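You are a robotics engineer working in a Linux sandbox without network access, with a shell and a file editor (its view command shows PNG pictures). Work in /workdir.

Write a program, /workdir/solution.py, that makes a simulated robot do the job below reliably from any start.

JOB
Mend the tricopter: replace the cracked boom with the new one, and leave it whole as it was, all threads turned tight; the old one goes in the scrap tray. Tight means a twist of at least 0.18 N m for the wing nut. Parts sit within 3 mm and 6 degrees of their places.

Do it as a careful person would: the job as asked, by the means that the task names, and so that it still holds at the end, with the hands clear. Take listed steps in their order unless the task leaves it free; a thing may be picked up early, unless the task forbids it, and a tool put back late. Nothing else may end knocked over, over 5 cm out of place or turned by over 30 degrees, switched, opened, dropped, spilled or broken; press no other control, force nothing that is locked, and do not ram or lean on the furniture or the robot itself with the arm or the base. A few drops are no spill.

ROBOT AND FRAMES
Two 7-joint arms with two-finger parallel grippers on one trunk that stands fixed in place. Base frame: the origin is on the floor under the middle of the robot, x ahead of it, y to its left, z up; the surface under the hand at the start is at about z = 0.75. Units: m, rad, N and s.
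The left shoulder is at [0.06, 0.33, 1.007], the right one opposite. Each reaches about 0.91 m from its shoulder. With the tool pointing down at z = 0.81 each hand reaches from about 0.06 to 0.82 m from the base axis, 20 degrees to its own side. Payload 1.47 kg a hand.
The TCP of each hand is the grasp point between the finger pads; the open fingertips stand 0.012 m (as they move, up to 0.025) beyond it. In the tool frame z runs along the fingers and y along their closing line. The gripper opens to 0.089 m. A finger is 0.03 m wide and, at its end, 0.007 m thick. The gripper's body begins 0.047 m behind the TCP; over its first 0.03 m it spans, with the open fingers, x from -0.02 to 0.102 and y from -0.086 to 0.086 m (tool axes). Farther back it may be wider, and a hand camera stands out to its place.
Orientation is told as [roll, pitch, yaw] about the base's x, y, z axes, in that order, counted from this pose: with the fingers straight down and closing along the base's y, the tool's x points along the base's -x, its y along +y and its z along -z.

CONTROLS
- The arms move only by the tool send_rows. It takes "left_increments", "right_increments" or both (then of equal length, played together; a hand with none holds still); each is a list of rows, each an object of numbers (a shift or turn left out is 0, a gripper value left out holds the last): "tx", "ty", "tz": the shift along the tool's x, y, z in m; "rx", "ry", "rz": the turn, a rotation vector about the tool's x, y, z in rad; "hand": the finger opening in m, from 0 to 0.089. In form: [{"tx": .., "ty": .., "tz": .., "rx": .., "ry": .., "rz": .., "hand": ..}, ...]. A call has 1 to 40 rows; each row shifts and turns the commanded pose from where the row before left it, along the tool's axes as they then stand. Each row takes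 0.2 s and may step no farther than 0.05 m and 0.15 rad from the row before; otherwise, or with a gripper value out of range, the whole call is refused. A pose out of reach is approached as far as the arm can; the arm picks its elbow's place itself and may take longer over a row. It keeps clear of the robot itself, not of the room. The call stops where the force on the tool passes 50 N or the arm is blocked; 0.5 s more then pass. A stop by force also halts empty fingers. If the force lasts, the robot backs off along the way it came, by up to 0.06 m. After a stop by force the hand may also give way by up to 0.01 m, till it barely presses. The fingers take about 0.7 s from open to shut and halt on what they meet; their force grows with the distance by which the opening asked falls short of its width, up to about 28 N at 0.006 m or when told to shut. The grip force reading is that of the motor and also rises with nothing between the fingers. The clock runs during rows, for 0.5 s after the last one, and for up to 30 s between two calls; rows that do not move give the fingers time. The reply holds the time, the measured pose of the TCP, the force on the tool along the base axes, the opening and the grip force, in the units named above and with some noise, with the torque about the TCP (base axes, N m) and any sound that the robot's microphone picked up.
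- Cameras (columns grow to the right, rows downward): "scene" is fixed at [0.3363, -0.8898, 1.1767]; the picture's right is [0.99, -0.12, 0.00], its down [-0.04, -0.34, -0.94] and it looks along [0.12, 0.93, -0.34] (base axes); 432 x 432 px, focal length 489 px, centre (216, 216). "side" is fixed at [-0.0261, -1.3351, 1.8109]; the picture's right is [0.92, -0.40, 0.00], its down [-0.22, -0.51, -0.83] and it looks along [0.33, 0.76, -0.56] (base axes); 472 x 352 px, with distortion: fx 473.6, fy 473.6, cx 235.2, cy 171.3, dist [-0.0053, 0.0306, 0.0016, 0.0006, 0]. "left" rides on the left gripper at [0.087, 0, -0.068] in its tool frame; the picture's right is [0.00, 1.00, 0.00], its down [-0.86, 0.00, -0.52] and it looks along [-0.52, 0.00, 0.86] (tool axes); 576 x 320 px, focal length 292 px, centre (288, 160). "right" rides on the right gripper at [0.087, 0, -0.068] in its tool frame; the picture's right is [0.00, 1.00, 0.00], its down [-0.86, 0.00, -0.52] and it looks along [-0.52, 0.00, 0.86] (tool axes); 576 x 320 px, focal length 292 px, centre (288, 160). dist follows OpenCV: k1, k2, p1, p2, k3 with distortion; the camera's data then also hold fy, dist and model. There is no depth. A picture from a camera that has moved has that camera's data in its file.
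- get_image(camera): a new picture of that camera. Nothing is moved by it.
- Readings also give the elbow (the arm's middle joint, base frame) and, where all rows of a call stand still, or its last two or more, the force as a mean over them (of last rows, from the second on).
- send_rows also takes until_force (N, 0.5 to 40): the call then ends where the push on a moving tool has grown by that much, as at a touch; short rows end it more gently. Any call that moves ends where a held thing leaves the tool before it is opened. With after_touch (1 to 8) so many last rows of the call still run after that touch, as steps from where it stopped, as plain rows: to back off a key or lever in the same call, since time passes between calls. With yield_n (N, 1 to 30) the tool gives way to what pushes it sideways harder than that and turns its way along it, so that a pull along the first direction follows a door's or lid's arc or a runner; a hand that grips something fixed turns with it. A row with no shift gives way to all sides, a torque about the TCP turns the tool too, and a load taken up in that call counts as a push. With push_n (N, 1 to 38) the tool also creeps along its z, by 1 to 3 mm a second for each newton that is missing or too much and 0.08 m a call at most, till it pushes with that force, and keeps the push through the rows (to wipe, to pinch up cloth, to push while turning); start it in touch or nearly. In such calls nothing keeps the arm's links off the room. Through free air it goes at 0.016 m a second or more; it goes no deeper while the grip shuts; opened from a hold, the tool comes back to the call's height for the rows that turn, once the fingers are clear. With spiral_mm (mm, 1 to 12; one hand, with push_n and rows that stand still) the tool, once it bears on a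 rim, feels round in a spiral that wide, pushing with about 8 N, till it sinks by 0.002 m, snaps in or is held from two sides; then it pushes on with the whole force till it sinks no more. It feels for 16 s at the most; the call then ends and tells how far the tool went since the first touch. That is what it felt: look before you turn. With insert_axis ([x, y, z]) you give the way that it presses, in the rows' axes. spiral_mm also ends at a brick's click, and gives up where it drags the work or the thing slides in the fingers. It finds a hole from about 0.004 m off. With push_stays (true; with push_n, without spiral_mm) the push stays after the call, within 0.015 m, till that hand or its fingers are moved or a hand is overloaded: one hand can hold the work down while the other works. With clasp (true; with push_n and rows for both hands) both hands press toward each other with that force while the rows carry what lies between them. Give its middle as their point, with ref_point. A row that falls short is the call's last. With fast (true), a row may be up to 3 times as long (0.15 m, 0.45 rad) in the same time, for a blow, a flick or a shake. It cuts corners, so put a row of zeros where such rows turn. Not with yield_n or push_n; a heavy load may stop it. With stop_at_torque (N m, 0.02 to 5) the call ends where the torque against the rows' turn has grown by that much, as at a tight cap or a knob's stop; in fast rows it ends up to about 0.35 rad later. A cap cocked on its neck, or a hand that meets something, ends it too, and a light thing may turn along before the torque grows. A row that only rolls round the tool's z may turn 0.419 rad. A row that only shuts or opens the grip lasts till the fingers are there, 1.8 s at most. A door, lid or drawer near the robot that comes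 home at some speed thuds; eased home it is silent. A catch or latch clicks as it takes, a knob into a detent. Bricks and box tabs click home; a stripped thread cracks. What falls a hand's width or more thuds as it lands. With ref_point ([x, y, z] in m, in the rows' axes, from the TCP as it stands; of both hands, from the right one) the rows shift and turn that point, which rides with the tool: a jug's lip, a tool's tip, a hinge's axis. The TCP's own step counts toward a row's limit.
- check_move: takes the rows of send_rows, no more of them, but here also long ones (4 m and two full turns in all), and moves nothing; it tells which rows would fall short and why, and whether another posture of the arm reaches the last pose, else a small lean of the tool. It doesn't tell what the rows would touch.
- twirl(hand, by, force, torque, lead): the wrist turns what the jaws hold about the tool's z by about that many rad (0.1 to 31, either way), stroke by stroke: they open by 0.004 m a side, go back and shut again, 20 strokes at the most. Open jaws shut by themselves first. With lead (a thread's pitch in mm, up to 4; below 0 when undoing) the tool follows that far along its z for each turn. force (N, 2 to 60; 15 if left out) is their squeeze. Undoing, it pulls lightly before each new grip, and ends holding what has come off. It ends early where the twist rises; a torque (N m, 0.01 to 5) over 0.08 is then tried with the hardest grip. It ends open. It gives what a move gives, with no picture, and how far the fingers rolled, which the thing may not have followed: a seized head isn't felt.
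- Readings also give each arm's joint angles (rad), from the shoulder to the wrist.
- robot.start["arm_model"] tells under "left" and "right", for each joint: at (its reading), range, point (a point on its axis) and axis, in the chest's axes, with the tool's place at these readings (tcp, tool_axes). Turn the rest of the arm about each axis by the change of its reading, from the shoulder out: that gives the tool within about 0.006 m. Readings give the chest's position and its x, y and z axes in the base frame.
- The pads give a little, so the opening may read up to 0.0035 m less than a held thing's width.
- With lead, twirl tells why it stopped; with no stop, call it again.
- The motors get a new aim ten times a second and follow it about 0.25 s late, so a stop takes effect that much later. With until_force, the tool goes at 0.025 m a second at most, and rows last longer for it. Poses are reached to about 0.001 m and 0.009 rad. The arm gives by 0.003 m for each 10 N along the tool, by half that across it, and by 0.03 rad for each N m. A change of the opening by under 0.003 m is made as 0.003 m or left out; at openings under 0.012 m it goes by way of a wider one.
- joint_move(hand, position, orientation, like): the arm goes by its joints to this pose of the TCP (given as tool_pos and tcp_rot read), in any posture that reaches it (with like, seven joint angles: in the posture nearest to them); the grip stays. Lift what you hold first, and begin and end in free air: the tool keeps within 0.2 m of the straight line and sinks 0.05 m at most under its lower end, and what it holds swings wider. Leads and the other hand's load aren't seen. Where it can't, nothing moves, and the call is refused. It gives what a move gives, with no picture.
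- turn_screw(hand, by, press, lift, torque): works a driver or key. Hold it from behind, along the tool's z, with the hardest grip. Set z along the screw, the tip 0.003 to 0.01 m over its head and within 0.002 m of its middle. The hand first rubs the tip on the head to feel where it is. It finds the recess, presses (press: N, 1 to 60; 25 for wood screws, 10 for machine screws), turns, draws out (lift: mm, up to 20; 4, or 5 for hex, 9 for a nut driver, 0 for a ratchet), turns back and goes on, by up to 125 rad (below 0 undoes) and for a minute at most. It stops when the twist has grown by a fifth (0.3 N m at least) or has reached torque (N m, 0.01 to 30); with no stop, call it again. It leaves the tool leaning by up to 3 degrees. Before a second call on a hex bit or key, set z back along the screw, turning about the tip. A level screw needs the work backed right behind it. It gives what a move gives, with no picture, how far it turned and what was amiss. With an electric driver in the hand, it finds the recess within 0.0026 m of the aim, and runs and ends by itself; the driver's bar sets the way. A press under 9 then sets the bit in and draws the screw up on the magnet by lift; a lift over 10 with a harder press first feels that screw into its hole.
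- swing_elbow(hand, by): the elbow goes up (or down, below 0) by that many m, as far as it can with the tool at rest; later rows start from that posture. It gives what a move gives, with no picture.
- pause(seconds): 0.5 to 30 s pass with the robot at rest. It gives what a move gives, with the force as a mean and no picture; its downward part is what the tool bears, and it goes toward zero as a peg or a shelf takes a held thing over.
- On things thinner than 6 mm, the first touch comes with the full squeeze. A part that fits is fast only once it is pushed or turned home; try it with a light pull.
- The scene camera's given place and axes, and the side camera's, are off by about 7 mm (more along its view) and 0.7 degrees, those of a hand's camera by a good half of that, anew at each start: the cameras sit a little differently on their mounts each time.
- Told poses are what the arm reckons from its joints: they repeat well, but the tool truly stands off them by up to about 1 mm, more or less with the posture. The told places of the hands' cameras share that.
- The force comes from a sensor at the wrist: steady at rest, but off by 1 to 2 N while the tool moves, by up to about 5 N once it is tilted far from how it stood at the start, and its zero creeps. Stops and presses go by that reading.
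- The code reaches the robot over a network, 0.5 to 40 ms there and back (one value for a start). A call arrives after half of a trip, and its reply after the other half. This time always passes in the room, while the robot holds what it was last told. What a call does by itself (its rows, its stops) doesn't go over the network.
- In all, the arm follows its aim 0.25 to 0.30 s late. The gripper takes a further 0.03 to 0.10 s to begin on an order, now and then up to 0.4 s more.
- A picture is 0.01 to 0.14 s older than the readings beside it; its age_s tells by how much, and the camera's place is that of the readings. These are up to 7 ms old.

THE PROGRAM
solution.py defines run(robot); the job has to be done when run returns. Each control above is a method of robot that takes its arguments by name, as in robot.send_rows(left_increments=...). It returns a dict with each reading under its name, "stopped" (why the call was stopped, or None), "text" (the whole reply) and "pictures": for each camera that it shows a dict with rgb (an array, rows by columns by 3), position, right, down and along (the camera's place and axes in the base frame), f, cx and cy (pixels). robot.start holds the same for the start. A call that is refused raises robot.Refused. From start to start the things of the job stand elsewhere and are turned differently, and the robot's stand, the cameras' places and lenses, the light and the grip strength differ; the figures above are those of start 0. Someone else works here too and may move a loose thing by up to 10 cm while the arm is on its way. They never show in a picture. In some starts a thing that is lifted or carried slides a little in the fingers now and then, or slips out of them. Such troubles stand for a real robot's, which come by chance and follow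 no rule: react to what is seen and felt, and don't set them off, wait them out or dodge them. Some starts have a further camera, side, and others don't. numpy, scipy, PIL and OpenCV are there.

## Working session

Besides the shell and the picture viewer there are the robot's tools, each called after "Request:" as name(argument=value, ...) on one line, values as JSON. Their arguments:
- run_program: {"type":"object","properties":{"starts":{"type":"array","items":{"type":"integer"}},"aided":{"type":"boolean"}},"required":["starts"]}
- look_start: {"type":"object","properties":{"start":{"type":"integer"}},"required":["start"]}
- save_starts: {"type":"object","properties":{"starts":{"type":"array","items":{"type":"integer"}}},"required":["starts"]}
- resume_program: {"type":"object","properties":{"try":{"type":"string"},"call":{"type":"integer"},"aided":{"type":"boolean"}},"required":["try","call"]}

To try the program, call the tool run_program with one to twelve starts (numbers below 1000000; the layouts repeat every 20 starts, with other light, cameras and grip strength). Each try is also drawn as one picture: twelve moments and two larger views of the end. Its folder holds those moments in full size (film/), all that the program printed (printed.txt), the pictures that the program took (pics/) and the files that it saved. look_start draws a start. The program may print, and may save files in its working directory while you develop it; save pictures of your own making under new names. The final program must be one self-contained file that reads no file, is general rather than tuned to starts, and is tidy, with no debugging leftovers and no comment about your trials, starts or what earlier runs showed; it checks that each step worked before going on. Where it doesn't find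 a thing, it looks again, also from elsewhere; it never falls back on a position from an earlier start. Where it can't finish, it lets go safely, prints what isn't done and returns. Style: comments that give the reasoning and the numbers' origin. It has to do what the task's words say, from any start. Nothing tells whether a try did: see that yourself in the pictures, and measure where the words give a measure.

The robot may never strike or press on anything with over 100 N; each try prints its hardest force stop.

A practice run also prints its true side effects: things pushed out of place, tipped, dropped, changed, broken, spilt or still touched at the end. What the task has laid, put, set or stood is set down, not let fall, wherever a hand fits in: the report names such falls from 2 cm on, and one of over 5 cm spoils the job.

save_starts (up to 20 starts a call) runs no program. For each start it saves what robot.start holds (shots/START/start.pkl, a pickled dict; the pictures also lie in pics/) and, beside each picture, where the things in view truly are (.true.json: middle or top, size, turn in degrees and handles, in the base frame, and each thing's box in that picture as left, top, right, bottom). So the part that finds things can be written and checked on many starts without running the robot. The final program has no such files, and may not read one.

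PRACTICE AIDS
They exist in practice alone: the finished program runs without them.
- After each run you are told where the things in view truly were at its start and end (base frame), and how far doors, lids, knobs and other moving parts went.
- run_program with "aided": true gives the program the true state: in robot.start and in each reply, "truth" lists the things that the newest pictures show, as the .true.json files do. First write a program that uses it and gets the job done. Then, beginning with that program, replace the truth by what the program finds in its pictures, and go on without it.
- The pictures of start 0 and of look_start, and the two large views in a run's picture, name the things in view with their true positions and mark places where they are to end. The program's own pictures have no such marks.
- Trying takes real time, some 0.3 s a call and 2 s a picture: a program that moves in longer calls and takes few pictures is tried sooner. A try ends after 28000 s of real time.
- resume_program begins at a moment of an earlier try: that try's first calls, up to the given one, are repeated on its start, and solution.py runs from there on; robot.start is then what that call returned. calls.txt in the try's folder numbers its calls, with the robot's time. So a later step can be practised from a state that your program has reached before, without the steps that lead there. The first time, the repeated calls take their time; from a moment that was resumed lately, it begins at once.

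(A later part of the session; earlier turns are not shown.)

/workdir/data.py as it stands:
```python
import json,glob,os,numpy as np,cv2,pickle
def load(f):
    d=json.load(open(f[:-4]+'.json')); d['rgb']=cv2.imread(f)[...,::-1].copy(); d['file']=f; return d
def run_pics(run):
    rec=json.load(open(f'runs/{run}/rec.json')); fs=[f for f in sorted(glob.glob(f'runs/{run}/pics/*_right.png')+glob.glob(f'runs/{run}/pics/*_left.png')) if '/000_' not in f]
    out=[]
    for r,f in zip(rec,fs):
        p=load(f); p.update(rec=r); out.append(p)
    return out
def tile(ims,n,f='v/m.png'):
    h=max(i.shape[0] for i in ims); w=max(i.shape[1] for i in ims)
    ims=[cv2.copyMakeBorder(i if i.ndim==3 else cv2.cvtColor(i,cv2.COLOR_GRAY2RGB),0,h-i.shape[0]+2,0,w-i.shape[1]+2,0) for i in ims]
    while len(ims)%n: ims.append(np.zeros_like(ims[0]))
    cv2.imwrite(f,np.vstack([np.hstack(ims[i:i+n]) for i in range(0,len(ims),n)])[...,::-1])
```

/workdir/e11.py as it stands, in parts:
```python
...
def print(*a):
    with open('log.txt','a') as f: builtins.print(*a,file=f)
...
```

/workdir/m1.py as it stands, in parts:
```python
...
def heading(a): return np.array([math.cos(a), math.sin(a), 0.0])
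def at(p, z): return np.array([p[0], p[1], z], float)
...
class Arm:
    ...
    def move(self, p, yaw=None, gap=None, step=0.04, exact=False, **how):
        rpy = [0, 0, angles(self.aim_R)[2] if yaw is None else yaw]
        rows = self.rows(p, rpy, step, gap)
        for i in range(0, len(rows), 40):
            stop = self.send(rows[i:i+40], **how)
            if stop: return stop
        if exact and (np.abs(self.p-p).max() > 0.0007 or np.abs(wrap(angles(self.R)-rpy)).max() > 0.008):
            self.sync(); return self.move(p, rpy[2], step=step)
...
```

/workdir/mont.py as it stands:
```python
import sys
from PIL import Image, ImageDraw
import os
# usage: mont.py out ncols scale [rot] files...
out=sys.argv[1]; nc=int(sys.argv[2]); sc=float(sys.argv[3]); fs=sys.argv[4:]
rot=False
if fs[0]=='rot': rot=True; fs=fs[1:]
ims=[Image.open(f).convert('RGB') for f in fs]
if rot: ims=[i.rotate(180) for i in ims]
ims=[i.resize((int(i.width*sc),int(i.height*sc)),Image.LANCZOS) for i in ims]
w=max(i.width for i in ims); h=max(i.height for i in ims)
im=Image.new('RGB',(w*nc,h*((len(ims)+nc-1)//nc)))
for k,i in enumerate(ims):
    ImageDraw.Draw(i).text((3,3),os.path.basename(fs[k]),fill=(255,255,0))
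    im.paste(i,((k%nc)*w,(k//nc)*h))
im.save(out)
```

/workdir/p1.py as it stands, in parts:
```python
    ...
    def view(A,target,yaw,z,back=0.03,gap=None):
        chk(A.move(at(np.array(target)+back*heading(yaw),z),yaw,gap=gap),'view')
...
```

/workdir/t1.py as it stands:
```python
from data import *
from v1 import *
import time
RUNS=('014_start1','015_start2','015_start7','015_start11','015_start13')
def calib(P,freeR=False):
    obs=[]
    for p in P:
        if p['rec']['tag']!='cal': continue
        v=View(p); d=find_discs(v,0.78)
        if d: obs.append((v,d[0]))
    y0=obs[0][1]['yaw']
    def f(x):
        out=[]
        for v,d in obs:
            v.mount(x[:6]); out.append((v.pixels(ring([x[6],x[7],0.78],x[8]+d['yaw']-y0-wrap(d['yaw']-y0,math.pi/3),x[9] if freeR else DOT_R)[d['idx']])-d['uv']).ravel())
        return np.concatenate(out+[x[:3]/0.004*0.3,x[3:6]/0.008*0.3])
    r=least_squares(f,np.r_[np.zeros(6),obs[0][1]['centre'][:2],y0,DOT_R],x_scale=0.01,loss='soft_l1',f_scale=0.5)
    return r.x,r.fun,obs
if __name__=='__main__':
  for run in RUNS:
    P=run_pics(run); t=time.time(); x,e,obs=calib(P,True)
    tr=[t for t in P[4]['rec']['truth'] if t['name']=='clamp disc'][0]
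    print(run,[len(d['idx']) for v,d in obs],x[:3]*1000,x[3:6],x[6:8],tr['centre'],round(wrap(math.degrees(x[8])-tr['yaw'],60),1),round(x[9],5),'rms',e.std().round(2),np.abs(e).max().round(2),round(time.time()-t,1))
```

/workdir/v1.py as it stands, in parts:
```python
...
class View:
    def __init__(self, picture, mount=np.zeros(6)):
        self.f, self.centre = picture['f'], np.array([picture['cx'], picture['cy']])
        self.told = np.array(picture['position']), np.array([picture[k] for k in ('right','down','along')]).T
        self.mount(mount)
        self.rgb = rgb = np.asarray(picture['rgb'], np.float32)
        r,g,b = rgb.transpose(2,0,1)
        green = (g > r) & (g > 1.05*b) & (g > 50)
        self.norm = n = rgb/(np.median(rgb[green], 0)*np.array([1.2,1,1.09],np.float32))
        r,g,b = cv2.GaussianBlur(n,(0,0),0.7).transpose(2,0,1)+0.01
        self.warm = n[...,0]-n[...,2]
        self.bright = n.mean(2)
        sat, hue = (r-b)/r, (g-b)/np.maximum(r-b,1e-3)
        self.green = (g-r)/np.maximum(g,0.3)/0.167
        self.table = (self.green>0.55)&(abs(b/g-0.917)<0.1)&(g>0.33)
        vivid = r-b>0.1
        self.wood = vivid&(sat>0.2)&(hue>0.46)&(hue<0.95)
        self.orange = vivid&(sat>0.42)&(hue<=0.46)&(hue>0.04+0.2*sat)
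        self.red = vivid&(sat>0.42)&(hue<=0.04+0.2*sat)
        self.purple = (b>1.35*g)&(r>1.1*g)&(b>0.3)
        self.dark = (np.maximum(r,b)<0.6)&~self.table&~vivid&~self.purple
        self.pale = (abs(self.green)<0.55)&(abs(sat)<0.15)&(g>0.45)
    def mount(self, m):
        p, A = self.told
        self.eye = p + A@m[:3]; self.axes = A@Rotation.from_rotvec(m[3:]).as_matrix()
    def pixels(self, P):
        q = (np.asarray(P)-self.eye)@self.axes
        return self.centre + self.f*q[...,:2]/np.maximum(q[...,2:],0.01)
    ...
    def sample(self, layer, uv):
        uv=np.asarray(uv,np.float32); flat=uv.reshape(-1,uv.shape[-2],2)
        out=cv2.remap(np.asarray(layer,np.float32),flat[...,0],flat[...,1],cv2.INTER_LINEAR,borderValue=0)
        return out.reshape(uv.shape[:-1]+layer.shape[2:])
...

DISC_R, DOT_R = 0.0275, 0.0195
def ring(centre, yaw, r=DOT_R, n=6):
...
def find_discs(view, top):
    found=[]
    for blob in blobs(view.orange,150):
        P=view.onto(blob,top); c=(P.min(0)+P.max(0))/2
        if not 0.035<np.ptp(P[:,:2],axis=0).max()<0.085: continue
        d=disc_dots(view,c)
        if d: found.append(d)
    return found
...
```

```bash
cd /workdir && sed -i 's/DISC_R, DOT_R = 0.0275, 0.0195/DISC_R, DOT_R = 0.0275, 0.0198/' v1.py && cat > t2.py <<'EOF'
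from t1 import *
def truth(p,name): 
    return [t for t in p['rec']['truth'] if t['name']==name]
def rectify(v,c,yaw,z,half,res,layer=None):
    s=np.arange(-round(half/res),round(half/res)+1)*res
    X,Y=np.meshgrid(s,-s); P=at(c,z)+X[...,None]*heading(yaw)+Y[...,None]*heading(yaw+math.pi/2)
    return v.sample(v.rgb if layer is None else layer,v.pixels(P))
def grid(im,res,step=0.01):
    im=np.clip(im*1.3,0,255).astype('u1').copy(); n=im.shape[0]//2
    for i in range(-20,21):
        for j in range(-20,21): cv2.circle(im,(n+round(i*step/res),n+round(j*step/res)),2 if i==0 or j==0 else 1,(0,255,255),-1)
    return im
if __name__=='__main__':
  ims=[]
  for run in RUNS:
    P=run_pics(run); x,e,obs=calib(P); print(run,x[:3]*1000,e.std().round(2),end=' ')
    k=0
    for v,d in obs: n=2*len(d['idx']); print(e[k:k+n].reshape(-1,2).mean(0).round(1),end=''); k+=n
    print()
    for p in P:
        if p['rec']['tag'] in('disc','grip','left') and p['rec']['side']=='right':
            t=truth(p,'clamp disc'); v=View(p,x[:6])
            if t:
                d=find_discs(v,t[0]['foot_top_z'][1])
                if d: print(((d[0]['centre']-t[0]['centre'])[:2]*1000).round(1),end='')
    print()
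    for p in P:
        if p['rec']['tag']=='slot' and len(ims)<2 and run in('015_start7',):
            t=truth(p,'tricopter hub')[0]; y=math.radians(t['yaw']); H=at(t['centre'],0)+0.02975*heading(y+math.pi/2)
            ims.append(grid(rectify(View(p,x[:6]),H,y-math.pi/6,0.756 if not ims else 0.768,0.08,0.0002),0.0002))
  tile(ims,2)
EOF
python3 t2.py
```

```text
014_start1 [-1.2048  1.769  -2.8803] 0.39 [-0.  -0.2][0.  0.3][0.2 0.1][-0.7  0.1][ 0.1 -0.6][0.1 0.2]
[ 0.  -0.5][ 0.2 -0.8][-0.2 -0.3][-0.2 -0.5][0.5 0.2][ 0.3 -0. ][0.3 0.4][0.5 0.1][0.5 0.3][0.3 0.2][0. 0.][-0.4 -0.6]
015_start2 [-2.3957 -1.233   7.8505] 0.4 [0.1 0.1][-0.1  0.1][-0.2 -0.1][ 0.2 -0.4][0.2 0.2][-0.1 -0.1]
[-0.2  0.3][-0.8 -0.1][0.1 0. ][0.1 0.5]
015_start7 [-0.5508 -2.8684 -2.2326] 0.37 [0.2 0.2][-0.4 -0.5][0.3 0. ][0.  0.3][-0.2 -0.1]
[ 0.1 -0.7][ 0.8 -1. ][ 0.1 -0.1][ 0.2 -0.9][-0.4  0.1][ 0.5 -1.7][-0.4 -0.8][ 0.  -1.1][ 0.3 -1.3][-0.2 -0.4][-0.3 -0.5][ 0.5 -0.3]
015_start11 [-3.4936  1.0491 -1.5931] 0.32 [ 0.5 -0.1][-0.2  0.2][-0.3 -0. ][ 0.1 -0.1][ 0.5 -0.3][-0.4  0.1]
[0.1 0.1]
015_start13 [-2.9783  2.0012 -1.8684] 0.32 [0.1 0. ][ 0.1 -0. ][0.1 0. ][-0.4  0.1][ 0. -0.][ 0.1 -0. ]
[-0.9 -0.6][-0.4 -0.5][-0.6 -0.5][-0.  -0.6][ 0.3 -0. ]
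```

View /workdir/v/m.png

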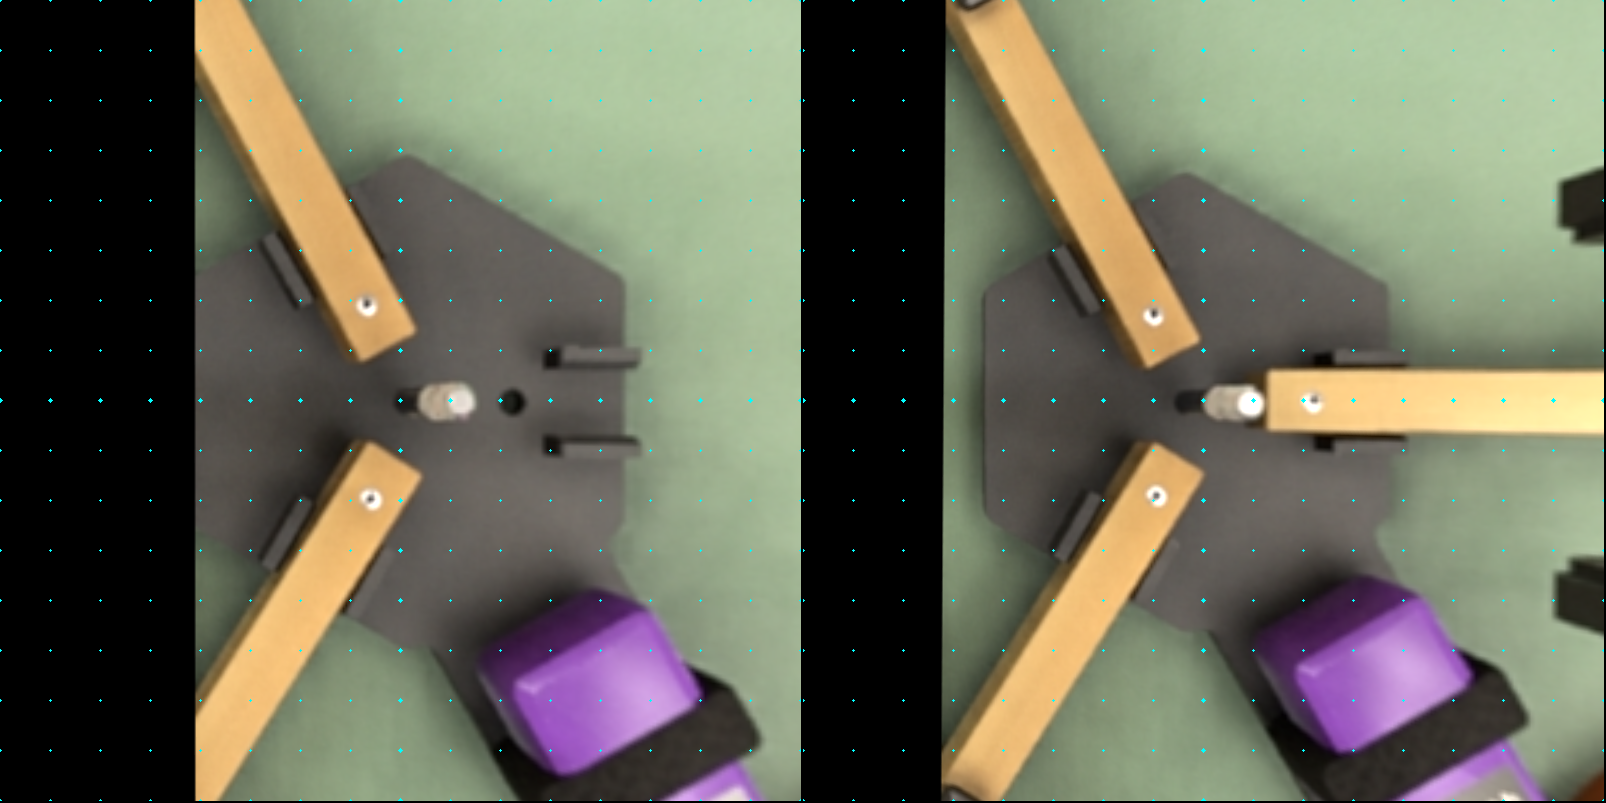

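```bash
cd /workdir && python3 - <<'EOF'
from t2 import *
ims=[]
for run in RUNS:
    P=run_pics(run); x,e,obs=calib(P)
    for p in P:
        t=truth(p,'wing nut')
        if not t or p['rec']['side']!='right' or t[0]['centre'][2]>0.77 or p['rec']['gap']<0.005: continue
        v=View(p,x[:6]); uv=v.pixels(t[0]['centre']); d=np.linalg.norm(v.eye-t[0]['centre'])
        if d>0.2 or not(30<uv[0]<546 and 30<uv[1]<280): continue
        w=int(0.028*292/d)
        c=cv2.getRectSubPix(p['rgb'],(2*w,2*w),tuple(map(float,uv))); ims.append(cv2.resize(c,(210,210),interpolation=cv2.INTER_CUBIC))
print(len(ims)); tile(ims[::max(1,len(ims)//24)][:24],8,'v/a.png')
EOF
ls runs/009_start0/pics/*right.png | tr '\n' ' '; python3 mont.py v/m.png 3 1 $(ls runs/009_start0/pics/*right.png | sed -n '2p;4p;6p;8p;10p;12p')
```

```text
15
runs/009_start0/pics/281_right.png runs/009_start0/pics/283_right.png runs/009_start0/pics/286_right.png runs/009_start0/pics/288_right.png runs/009_start0/pics/291_right.png runs/009_start0/pics/293_right.png runs/009_start0/pics/296_right.png runs/009_start0/pics/299_right.png runs/009_start0/pics/304_right.png runs/009_start0/pics/308_right.png runs/009_start0/pics/311_right.png runs/009_start0/pics/314_right.png runs/009_start0/pics/317_right.png runs/009_start0/pics/320_right.png runs/009_start0/pics/324_right.png runs/009_start0/pics/327_right.png runs/009_start0/pics/329_right.png runs/009_start0/pics/336_right.png runs/009_start0/pics/344_right.png 
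```

View /workdir/v/a.png

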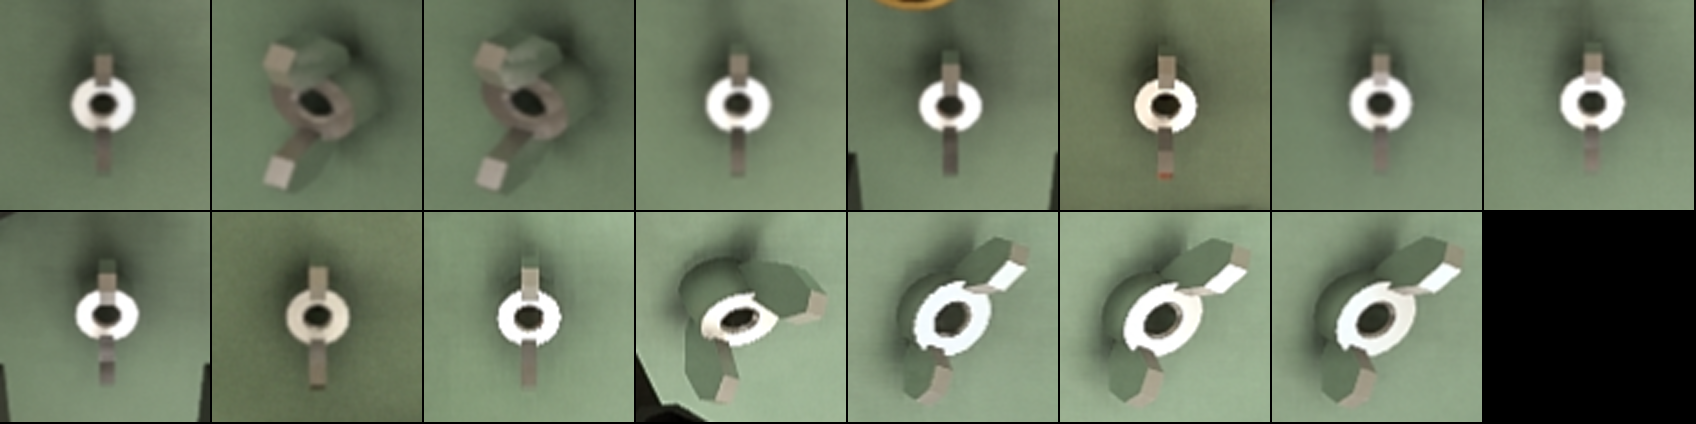

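View /workdir/v/m.png

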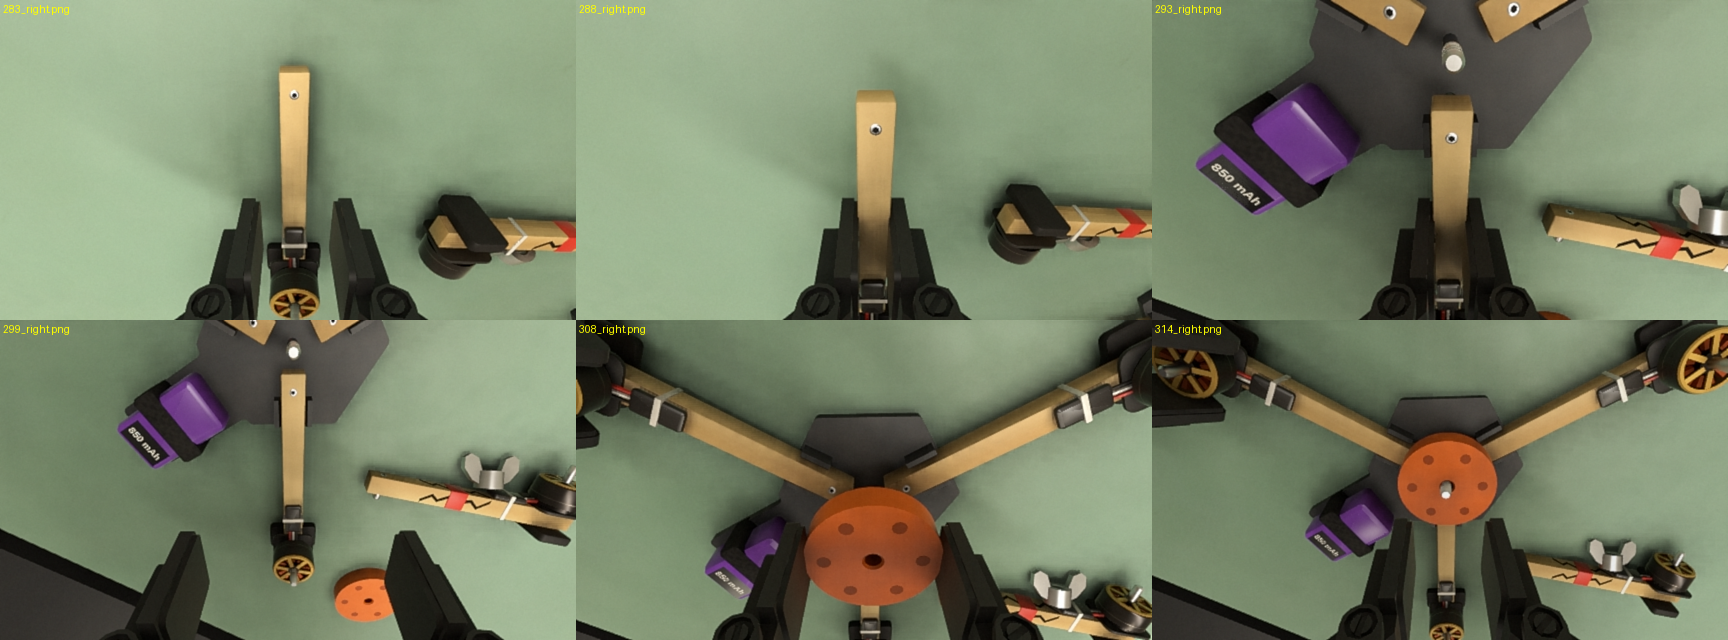

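```bash
cd /workdir && cat > see.py <<'EOF'
import math

import cv2
import numpy as np
from scipy.optimize import least_squares
from scipy.spatial.transform import Rotation

# ---------------------------------------------------------------- frames

FLIP = np.diag([-1.0, 1.0, -1.0])      # tool axes at roll = pitch = yaw = 0
UP = np.array([0.0, 0.0, 1.0])
THIRD = 2 * math.pi / 3


def wrap(angle, period=2 * math.pi):
    return (angle + period / 2) % period - period / 2


def heading(yaw):
    return np.array([math.cos(yaw), math.sin(yaw), 0.0])


def at(p, z):
    return np.array([p[0], p[1], z], float)


def apart(a, b):
    return math.hypot(a[0] - b[0], a[1] - b[1])


def frame(p, yaw=0.0, pitch=0.0, roll=0.0):
    T = np.eye(4)
    T[:3, :3] = Rotation.from_euler('xyz', [roll, pitch, yaw]).as_matrix()
    T[:3, 3] = p
    return T


def place(T, points):
    return np.asarray(points, float) @ T[:3, :3].T + T[:3, 3]


def origin(T):
    return T[:3, 3].copy()


def yaw_of(T):
    return math.atan2(T[1, 0], T[0, 0])


def nudged(T, x):
    """T shifted over the table by x[0], x[1] and turned about the vertical by x[2]."""
    c, s = math.cos(x[2]), math.sin(x[2])
    N = T.copy()
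    N[:2, :3] = np.array([[c, -s], [s, c]]) @ T[:2, :3]
    N[:2, 3] += x[:2]
    return N


def box(xs, ys, zs):
    return np.array([(x, y, z) for x in xs for y in ys for z in zs], float)


def ring(radius, z, n, x=0.0, phase=0.0):
    a = phase + np.arange(n) * 2 * math.pi / n
    return np.stack([x + radius * np.cos(a), radius * np.sin(a), np.full(n, float(z))], 1)


def drum(radius, zs, n=16, x=0.0, phase=0.0):
    return np.vstack([ring(radius, z, n, x, phase) for z in zs])


# ---------------------------------------------------------------- the parts

PLATE = drum(0.0505, (0.0, 0.006), 6, phase=math.pi / 6)
PIN_R = 0.021
BATTERY = place(frame((0, 0, 0), -math.pi / 3), box((0.047, 0.095), (-0.015, 0.015), (0.006, 0.028)))
WOOD = box((-0.009, 0.074), (-0.006, 0.006), (0.006, 0.018))
NECK = box((0.074, 0.099), (-0.006, 0.006), (0.006, 0.022))
MOTOR = drum(0.014, (0.019, 0.038), 12, x=0.111)
FOOT = box((0.099, 0.123), (-0.017, 0.017), (0.0, 0.006))
RIVET = np.array([0.0, 0.0, 0.018])
DISC = drum(0.0275, (0.0, 0.012))
DOTS = ring(0.0198, 0.012, 6)
TRAY = box((-0.1, 0.1), (-0.05, 0.05), (0.0, 0.03))


def lying(side):
    """A boom on its side rests on its inner end, the foot's edge and the motor."""
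    return frame((0, 0, 0.006), 0, -0.085) @ frame((0, 0, 0), roll=side * 1.66) @ frame((0, 0, -0.012))


# ---------------------------------------------------------------- pictures

class View:
    def __init__(self, picture, mount, gap):
        self.f = picture['f']
        self.centre = np.array([picture['cx'], picture['cy']])
        self.told = np.array(picture['position']), np.array([picture[k] for k in ('right', 'down', 'along')]).T
        self.remount(mount)
        rgb = np.asarray(picture['rgb'], np.float32)
        r, g, b = rgb.transpose(2, 0, 1)
        greenish = (g > r) & (g > 1.05 * b) & (g > 50)
        cloth = np.median(rgb[greenish], 0) if greenish.sum() > 2000 else np.float32([135, 155, 125])
        self.norm = rgb / (cloth * np.float32([1.2, 1.0, 1.09]))
        self.warm = self.norm[..., 0] - self.norm[..., 2]
        r, g, b = cv2.GaussianBlur(self.norm, (0, 0), 0.7).transpose(2, 0, 1) + 0.01
        sat, hue = (r - b) / r, (g - b) / np.maximum(r - b, 1e-3)
        self.open = ~self.fingers(gap, r.shape)
        self.green = (g - r) / np.maximum(g, 0.3) / 0.167
        self.table = (self.green > 0.55) & (abs(b / g - 0.917) < 0.1) & (g > 0.33)
        vivid = r - b > 0.1
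        self.wood = vivid & (sat > 0.2) & (hue > 0.46) & (hue < 0.95)
        self.orange = vivid & (sat > 0.42) & (hue <= 0.46) & (hue > 0.04 + 0.2 * sat)
        self.red = vivid & (sat > 0.42) & (hue <= 0.04 + 0.2 * sat)
        self.purple = (b > 1.35 * g) & (r > 1.1 * g) & (b > 0.3)
        plain = ~(self.table | vivid | self.purple) & self.open
        self.dark = plain & (g < 0.6)
        self.pale = plain & (g > 0.45) & (abs(self.green) < 0.55)

    def remount(self, mount):
        p, axes = self.told
        self.eye = p + axes @ mount[:3]
        self.axes = axes @ Rotation.from_rotvec(mount[3:]).as_matrix()

    def fingers(self, gap, shape):
        axes = np.array([[0.0, 1.0, 0.0], [-0.8559, 0.0, -0.5172], [-0.5172, 0.0, 0.8559]]).T
        mask = np.zeros(shape, np.uint8)
        for s in (-1, 1):
            inner = gap / 2 - 0.003
            for part in (box((-0.018, 0.018), (s * inner, s * (inner + 0.021)), (-0.04, fingertip(gap) + 0.003)),
                         box((-0.018, 0.018), (s * inner, s * (inner + 0.036)), (-0.045, fingertip(gap) - 0.03))):
                q = (part - (0.087, 0.0, -0.068)) @ axes
                uv = self.centre + self.f * q[:, :2] / q[:, 2:]
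                cv2.fillConvexPoly(mask, cv2.convexHull(uv.astype(np.int32)), 1)
        return mask > 0

    def pixels(self, points):
        q = (np.asarray(points) - self.eye) @ self.axes
        return self.centre + self.f * q[..., :2] / np.maximum(q[..., 2:], 0.02)

    def onto(self, uv, z):
        d = (np.asarray(uv, float) - self.centre) / self.f
        d = np.concatenate([d, np.ones_like(d[..., :1])], -1) @ self.axes.T
        return self.eye + d * (z - self.eye[2]) / np.minimum(d[..., 2:], -0.05)

    def sample(self, layer, uv, border=cv2.BORDER_CONSTANT):
        uv = np.asarray(uv, np.float32)
        flat = uv.reshape(-1, uv.shape[-2], 2)
        out = cv2.remap(np.asarray(layer, np.float32), flat[..., 0], flat[..., 1], cv2.INTER_LINEAR, borderMode=border)
        return out.reshape(uv.shape[:-1])

    def share(self, layer, points):
        return float(self.sample(layer, self.pixels(points)).mean())

    def patch(self, centre, half, step):
        s = np.arange(-round(half / step), round(half / step) + 1) * step
        points = np.stack([*np.meshgrid(centre[0] + s, centre[1] + s), np.full((len(s), len(s)), centre[2])], -1)
        return points, self.pixels(points)

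    def hull(self, points):
        uv = self.pixels(points)
        return uv, cv2.convexHull(uv.astype(np.float32), returnPoints=False)[:, 0]


def fingertip(gap):
    swing = 0.0355 - (0.089 - gap) / 2
    return math.sqrt(0.055 ** 2 - swing ** 2) - 0.030


def blobs(mask, least):
    n, labels, stats, _ = cv2.connectedComponentsWithStats(mask.astype(np.uint8))
    return [np.argwhere(labels == i)[:, ::-1] for i in range(1, n) if stats[i, cv2.CC_STAT_AREA] >= least]


class Evidence:
    """A map of +1 for and -1 against a part, ready to be summed over outlines."""

    def __init__(self, view, weight):
        self.view = view
        padded = np.pad(np.asarray(weight, np.float32), 1)
        self.sums = np.cumsum(padded, 1)

    def polygon(self, uv):
        step = np.roll(uv, -1, 0) - uv
        n = int(min(60, max(3, np.abs(step[:, 1]).max() / 2)))
        t = (np.arange(n)[:, None] + 0.5) / n
        rim = uv[:, None] + t * step[:, None] + (0.5, 1.0)
        return float(self.view.sample(self.sums, rim, cv2.BORDER_REPLICATE).mean(1) @ step[:, 1])

    def __call__(self, points):
        uv, hull = self.view.hull(points)
        return self.polygon(uv[hull])


def area(view, points):
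    uv, hull = view.hull(points)
    return max(1.0, cv2.contourArea(uv[hull].astype(np.float32)))


def climb(score, start, steps, rounds, move=nudged):
    """Pattern search: try a step each way in each direction, halve the steps when none helps."""
    x, steps = np.zeros(len(steps)), np.diag(steps)
    best = score(start)
    for _ in range(rounds):
        for _ in range(25):
            before = best
            for step in (*steps, *-steps):
                value = score(move(start, x + step))
                if value > best + 1e-6:
                    best, x = value, x + step
            if best == before:
                break
        steps = steps / 2
    return best, move(start, x)


def edges(view, layer, corners, T, reach, contrast, keep):
    uv, hull = view.hull(place(T, corners))
    points, normals = [], []
    for a, b in zip(hull, np.roll(hull, -1)):
        side = uv[b] - uv[a]
        n = int(min(60, np.linalg.norm(side) / 3))
        if n > 2:
            t = (np.arange(1, n - 1)[:, None] + 0.5) / n
            points.append(corners[a] + t * (corners[b] - corners[a]))
            normals.append(np.tile(np.array([side[1], -side[0]]) / np.linalg.norm(side), (len(t), 1)))
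    if not points:
        return np.zeros((0, 3)), np.zeros((0, 2)), np.zeros((0, 2))
    points, normals = np.vstack(points), np.vstack(normals)
    uv = view.pixels(place(T, points))
    s = np.arange(-reach - 3, reach + 3.1, 0.5)
    profile = view.sample(layer, uv[:, None] + s[:, None] * normals[:, None])
    fall = profile[:, :-6] - profile[:, 6:]
    peak = fall[:, 3:-3].argmax(1) + 3
    top = fall[np.arange(len(fall)), peak]
    weight = np.clip(fall - 0.6 * top[:, None], 1e-9, None) * (abs(np.arange(fall.shape[1]) - peak[:, None]) <= 4)
    found = uv + (weight @ s[3:-3] / weight.sum(1))[:, None] * normals
    inside = (np.abs(found - view.centre) < view.centre - 5).all(1)
    good = (top > contrast) & inside & keep(points, found, normals)
    return points[good], normals[good], found[good]


def edge_misses(view, T, found):
    points, normals, uv = found
    return ((view.pixels(place(T, points)) - uv) * normals).sum(1)


def solve(misses, x, scale=0.01):
    return least_squares(misses, x, x_scale=scale, loss='cauchy', f_scale=0.7).x


def spot(view, layer, centre, half, gap_px):
    """Middle of a small spot that is lower in the layer than a ring round it."""
    points, uv = view.patch(centre, half, 0.00025)
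    values = cv2.GaussianBlur(view.sample(layer, uv), (0, 0), 1.5)
    a = np.arange(12) * math.pi / 6
    around = np.min([np.roll(values, (round(gap_px * math.sin(k)), round(gap_px * math.cos(k))), (0, 1)) for k in a], 0)
    dip = cv2.GaussianBlur(np.clip(around - values, 0, None), (0, 0), 3.0)[gap_px:-gap_px, gap_px:-gap_px]
    i, j = np.array(np.unravel_index(dip.argmax(), dip.shape)) + gap_px
    if dip.max() < 0.25 * around[i, j] or around[i, j] < 0.12:
        return None
    window = np.s_[i - gap_px:i + gap_px + 1, j - gap_px:j + gap_px + 1]
    weight = np.clip(0.7 * around[i, j] - values[window], 0, 0.4 * around[i, j])
    weight *= np.linalg.norm(points[window] - points[i, j], axis=2) < gap_px * 0.00025
    return view.pixels((weight[..., None] * points[window]).sum((0, 1)) / max(weight.sum(), 1e-9))


# ---- clamp disc

def find_dots(view, near):
    points, uv = view.patch(near, 0.042, 0.0004)
    red = cv2.GaussianBlur(view.sample(view.norm[..., 0], uv), (0, 0), 1.0)
    orange = view.sample(view.orange, uv)
    shifts = [(round(10 * math.sin(a)), round(10 * math.cos(a))) for a in np.arange(12) * math.pi / 6]
    around = np.min([np.roll(red, s, (0, 1)) for s in shifts], 0)
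    within = np.min([np.roll(orange, s, (0, 1)) for s in shifts], 0) > 0.5
    dip = cv2.GaussianBlur(np.clip(1 - red / np.maximum(around, 0.1), 0, 0.3) * within, (0, 0), 2.0)
    dots = []
    for i, j in np.argwhere((dip == cv2.dilate(dip, np.ones((9, 9)))) & (dip > 0.03)):
        if 8 < min(i, j) and max(i, j) < len(red) - 9:
            window = np.s_[i - 8:i + 9, j - 8:j + 9]
            weight = around[i, j] - red[window]
            weight = np.clip(weight - 0.35 * weight.max(), 1e-9, None)
            dots.append((weight[..., None] * points[window]).sum((0, 1)) / weight.sum())
    dots = np.array(dots)
    best = (3.0, None)
    for a in dots:
        for b in dots:
            for steps in (1, 2, 3):
                chord, half = b - a, steps * math.pi / 6
                c = (a + b) / 2 + np.cross(UP, chord) / 2 / math.tan(half)
                if abs(apart(a, c) / DOTS[0, 0] - 1) > 0.2 or apart(c, near) > 0.016:
                    continue
                T = frame(c - (0, 0, DOTS[0, 2]), math.atan2(a[1] - c[1], a[0] - c[0]))
                gaps = np.linalg.norm(place(T, ring(apart(a, c), DOTS[0, 2], 6))[:, None] - dots, axis=2)
                hit = gaps.min(1) < 0.0025
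                score = hit.sum() - 100 * gaps.min(1)[hit].sum()
                if score > best[0]:
                    best = score, (T, DOTS[hit], view.pixels(dots[gaps.argmin(1)[hit]]))
    return best[1]


def orange_spots(view, z):
    """Middles of the orange patches that have the disc's size if they lie at height z."""
    found = []
    for blob in blobs(cv2.morphologyEx(view.orange.astype(np.uint8), cv2.MORPH_OPEN, np.ones((3, 3))), 120):
        (x, y), radius = cv2.minEnclosingCircle(view.onto(blob, z)[:, :2].astype(np.float32) * 1000)
        if 20 < radius < 42:
            found.append(np.array([x / 1000, y / 1000, z]))
    return found


def find_disc(view, z):
    """The disc lying flat with its underside at z: (pose, dots of the model, their pixels)."""
    for near in orange_spots(view, z + 0.01):
        found = find_dots(view, at(near, z + DOTS[0, 2]))
        if found:
            T, dots, uv = found
            T = nudged(T, solve(lambda x: (view.pixels(place(nudged(T, x), dots)) - uv).ravel(), np.zeros(3)))
            return T, dots, uv
    return None


# ---- booms

def boom_score(view):
    wood = Evidence(view, 1.0 * (view.wood | view.red) - (view.table | view.purple | view.orange) - 0.5 * view.pale)
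    black = Evidence(view, 1.0 * view.dark + 0.3 * (view.wood | view.orange | view.red) - view.table - view.purple)

    def score(T):
        return wood(place(T, WOOD)) + sum(share * black(place(T, part)) for part, share in
                                          ((NECK, 0.6), (MOTOR, 0.8), (FOOT, 0.4)))
    return score


def boom_size(view, T):
    return sum(share * area(view, place(T, part)) for part, share in ((WOOD, 1), (NECK, 0.6), (MOTOR, 0.8), (FOOT, 0.4)))


def find_booms(view, z, wanted=lambda p: True):
    """Booms that stand or lie at height z, as (quality, pose); quality is the share of the outline that fits."""
    score, found = boom_score(view), []
    stick = cv2.morphologyEx((view.wood | view.red).astype(np.uint8), cv2.MORPH_CLOSE, np.ones((5, 5)))
    for blob in blobs(stick, 60):
        points = view.onto(blob, z + 0.015)
        middle = points.mean(0)
        spread, axes = np.linalg.eigh(np.cov(points[:, :2].T))
        length, width = np.sqrt(12 * np.maximum(spread[::-1], 0))
        if not (0.028 < length < 0.19 and width < 0.036 and length > 1.8 * width and wanted(middle)):
            continue
        tries = []
        for yaw in math.atan2(axes[1, 1], axes[0, 1]) + np.array([0, math.pi]):
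            for rest in (np.eye(4), lying(1), lying(-1)):
                seeds = [frame(at(middle - s * heading(yaw), z), yaw) @ rest for s in np.arange(0.0, 0.075, 0.008)]
                tries.append(climb(score, max(seeds, key=score), (0.003, 0.003, 0.05), 2, boom_nudged))
        value, T = climb(score, max(tries, key=lambda t: t[0])[1], (0.001, 0.001, 0.015), 3, boom_nudged)
        found.append((value / boom_size(view, T), T))
    return sorted(found, key=lambda f: -f[0])


def boom_nudged(T, x):
    """Along and across the boom, turning about its middle, which keeps the search's directions apart."""
    u = heading(yaw_of(T))
    v = np.cross(UP, u)
    return nudged(T, [*(x[0] * u + (x[1] - 0.055 * x[2]) * v)[:2], x[2]])


def upright(T):
    return T[2, 2] > 0.9


def find_rivet(view, T, half=0.009):
    return spot(view, view.warm, place(T, RIVET), half, 14)


def wood_edges(view, T, reach):
    def keep(points, uv, normals):
        return (points[:, 0] < 0.07) & (view.sample(view.orange, uv + 4 * normals) < 0.5) & \
            (view.sample(view.wood, uv - 3 * normals) > 0.5)
    return edges(view, view.warm, WOOD, T, reach, 0.1, keep)


def fit_boom(view, T, move=nudged, loose=(0.01, 0.01, 0.2)):
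    x = np.zeros(len(loose))
    rivet = find_rivet(view, T)
    for reach in (6, 3):
        found = wood_edges(view, move(T, x), reach)

        def misses(x):
            N = move(T, x)
            dot = [] if rivet is None else np.tile(view.pixels(place(N, RIVET)) - rivet, 6)
            return np.r_[edge_misses(view, N, found), dot, x / loose]
        x = solve(misses, x)
    return move(T, x), rivet is not None, len(found[0])


# ---- hub

def seat(hub, k=0):
    return hub @ frame((0, 0, 0), k * THIRD) @ frame((PIN_R, 0, 0))


def hub_score(view):
    wood = Evidence(view, 1.0 * (view.wood | view.red) - view.table - view.purple)
    plate = Evidence(view, 1.0 * (view.open & ~view.table) - view.table)
    battery = Evidence(view, 1.0 * view.purple - view.table - view.wood)

    def score(T):
        return plate(place(T, PLATE)) + battery(place(T, BATTERY)) + sum(wood(place(seat(T, k), WOOD)) for k in (1, 2))
    return score


def fit_hub(view, T):
    def keep(points, uv, normals):
        return (view.sample(view.table, uv + 4 * normals) > 0.5) & \
            (view.sample(view.dark | view.pale, uv - 3 * normals) > 0.5)
    x = np.zeros(3)
    for reach in (6, 3):
        found = edges(view, -view.norm[..., 1], PLATE, nudged(T, x), reach, 0.1, keep)
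        x = solve(lambda x: np.r_[edge_misses(view, nudged(T, x), found), x / (0.01, 0.01, 0.2)], x)
    T = nudged(T, x)
    return T, int((abs(edge_misses(view, T, found)) < 1).sum())


# ---- tray

def find_tray(view, z, prior=None):
    evidence = Evidence(view, 1.0 * view.red - view.table)

    def score(T):
        return evidence(place(T, TRAY)) - (0 if prior is None else 2000 * apart(origin(T), origin(prior)))
    seeds = [] if prior is None else [prior]
    for blob in blobs(view.red, 600):
        middle = view.onto(blob, z + 0.02).mean(0)
        seeds += [frame(at(middle, z), yaw) for yaw in np.arange(4) * math.pi / 4]
    if not seeds:
        return None
    _, T = max((climb(score, T, (0.02, 0.02, 0.2), 5) for T in seeds), key=lambda t: t[0])
    return evidence(place(T, TRAY)) / area(view, place(T, TRAY)), T
EOF
cat > t3.py <<'EOF'
from data import *
from see import *
import time,sys
np.set_printoptions(suppress=True,linewidth=200,precision=4)
RUNS=('014_start1','015_start2','015_start7','015_start11','015_start13')
def truth(p,name): return [t for t in p['rec']['truth'] if t['name']==name]
def calib(P):
    obs=[]
    for p in P:
        if p['rec']['tag']!='cal': continue
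        v=View(p,np.zeros(6),p['rec']['gap']); d=find_disc(v,0.768)
        if d: obs.append((v,*d))
    T0=obs[0][1]
    def f(x):
        out=[]
        for v,T,dots,uv in obs:
            dy=yaw_of(T)-yaw_of(T0); v.remount(x[:6]); out.append((v.pixels(place(nudged(T0,x[6:]+[0,0,dy-wrap(dy,math.pi/3)]),dots))-uv).ravel())
        return np.concatenate(out+[x[:6]/[0.012,0.012,0.02,0.025,0.025,0.025]])
    return solve(f,np.zeros(9))[:6]
def views(run):
    P=run_pics(run); m=calib(P)
    for p in P:
        p['v']=View(p,m if p['rec']['side']=='right' else np.zeros(6),p['rec']['gap']); p['tag']=p['rec']['tag']; p['n']=os.path.basename(p['file'])[:3]
    return P
def tboom(t): y=math.radians(t['yaw']); return frame(at(t['centre']-0.0585*heading(y),t['foot_top_z'][1]-0.048),y)
def thub(t): y=math.radians(t['yaw']); return frame(at(t['centre']+0.02975*heading(y+math.pi/2),0.75),y-math.pi/6)
def err(T,G,per=2*math.pi): d=G[:3,:3].T@(origin(T)-origin(G))*1000; return np.array([d[0],d[1],math.degrees(wrap(yaw_of(T)-yaw_of(G),per))]).round(1)
def draw(im,v,T,parts,col=(0,255,255),s=1):
    for c in parts:
        uv,h=v.hull(place(T,c)); cv2.polylines(im,[(((uv[h]+0.5)*s-0.5)*16).astype(np.int32)],True,col,1,cv2.LINE_AA,4)
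BOOM=(WOOD,NECK,MOTOR,FOOT)
if __name__=='__main__':
  ims=[]
  for run in RUNS:
    P=views(run); print(run)
    for p in P:
        v=p['v']
        if p['tag'] in('survey','boom','slot'):
            t=time.time(); B=find_booms(v,0.75); im=p['rgb'].copy(); s=''
            G=[tboom(t) for t in truth(p,'boom')+truth(p,'cracked boom')]
            for q,T in B:
                draw(im,v,T,BOOM,(0,255,255) if q>0.45 else (255,0,255)); g=min(G,key=lambda g:apart(origin(g),origin(T))) if G else np.eye(4)
                s+=f" {q:.2f}{'' if upright(T) else 'L'}{err(T,g) if apart(origin(g),origin(T))<0.03 else 'X'}"
            tr=find_tray(v,0.75)
            if tr: 
                draw(im,v,tr[1],[TRAY]); g=truth(p,'scrap tray'); s+=f" tray {tr[0]:.2f}"+(str(err(tr[1],frame(g[0]['centre'],math.radians(g[0]['yaw'])),math.pi)) if g else '')
            im[~v.open]=im[~v.open]//2+60
            if run in RUNS[::2]: print(p['n'],p['tag'],s,round(time.time()-t,1)); ims.append(im)
  tile(ims[::2][:12],3)
EOF
python3 t3.py
```

```text
014_start1
002 survey  0.15LX 0.1
006 survey  0.62[ 1.9 -0.4 -0.9] 0.55[ 1.8 -1.3  2.2] 0.49X 0.40X 0.35X 0.25LX 0.23LX 0.12X 0.5
008 survey  0.64LX 0.54LX 0.46[ 2.8 -2.  -1.1] 0.25LX 0.24LX 0.16X 0.13LX tray 0.90[ 0.4 -0.3 -0.9] 0.4
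163 boom  0.69X 0.54[ 1.1 -1.6  0.4] 0.22X 0.01LX 0.4
165 boom  0.70X 0.59[ 1.  -0.9 -1.6] 0.26X 0.2
187 boom  0.71[-0.4 -2.5  0.5] 0.1
189 boom  0.77[ 0.2 -2.3  0.6] 0.0
212 slot  0.82X 0.73X 0.52[ 0.4 -2.2  2. ] 0.2
215 boom  0.74[-0.2 -0.5 -0.1] 0.1
218 boom  0.75[ 0.2 -0.8  0.1] 0.00X 0.2
245 slot  0.92X 0.92X 0.79X 0.2
015_start2
015_start7
002 survey  tray 0.13 0.0
004 survey  0.66[-0.4  4.6 -0.3] 0.23LX 0.21X 0.00LX 0.2
007 survey  0.70L[ 0.5 -1.1 -7.7] 0.58LX 0.52LX 0.48LX 0.43X 0.22LX 0.15X tray 0.71[-0.2  8.4  0. ] 0.4
100 boom  0.70X 0.07LX 0.1
102 boom  0.71X 0.1
123 boom  0.71[-1.1 -3.4 -0.1] 0.1
126 boom  0.73[-0.6 -3.   0. ] 0.1
150 slot  0.87X 0.77X 0.10X 0.2
153 boom  0.76[0.7 0.7 0. ] 0.1
157 boom  0.76[1.  0.7 0.1] 0.1
182 slot  0.91X 0.91X 0.81X 0.14X 0.2
015_start11
015_start13
002 survey  tray 0.19[-3.  -1.   1.2] 0.0
004 survey  0.26LX 0.1
007 survey  0.64[-1.1 -0.   1.9] 0.57[ 0.7 -0.7  0.2] 0.29LX 0.27X 0.26X 0.09LX 0.08X tray 0.91[-0.9  2.9 -0.2] 0.4
104 boom  0.69X 0.1
106 boom  0.70X 0.1
129 boom  0.76[ 1.5 -2.1  0.5] 0.1
131 boom  0.78[ 2.2 -1.9  0.4] 0.1
```

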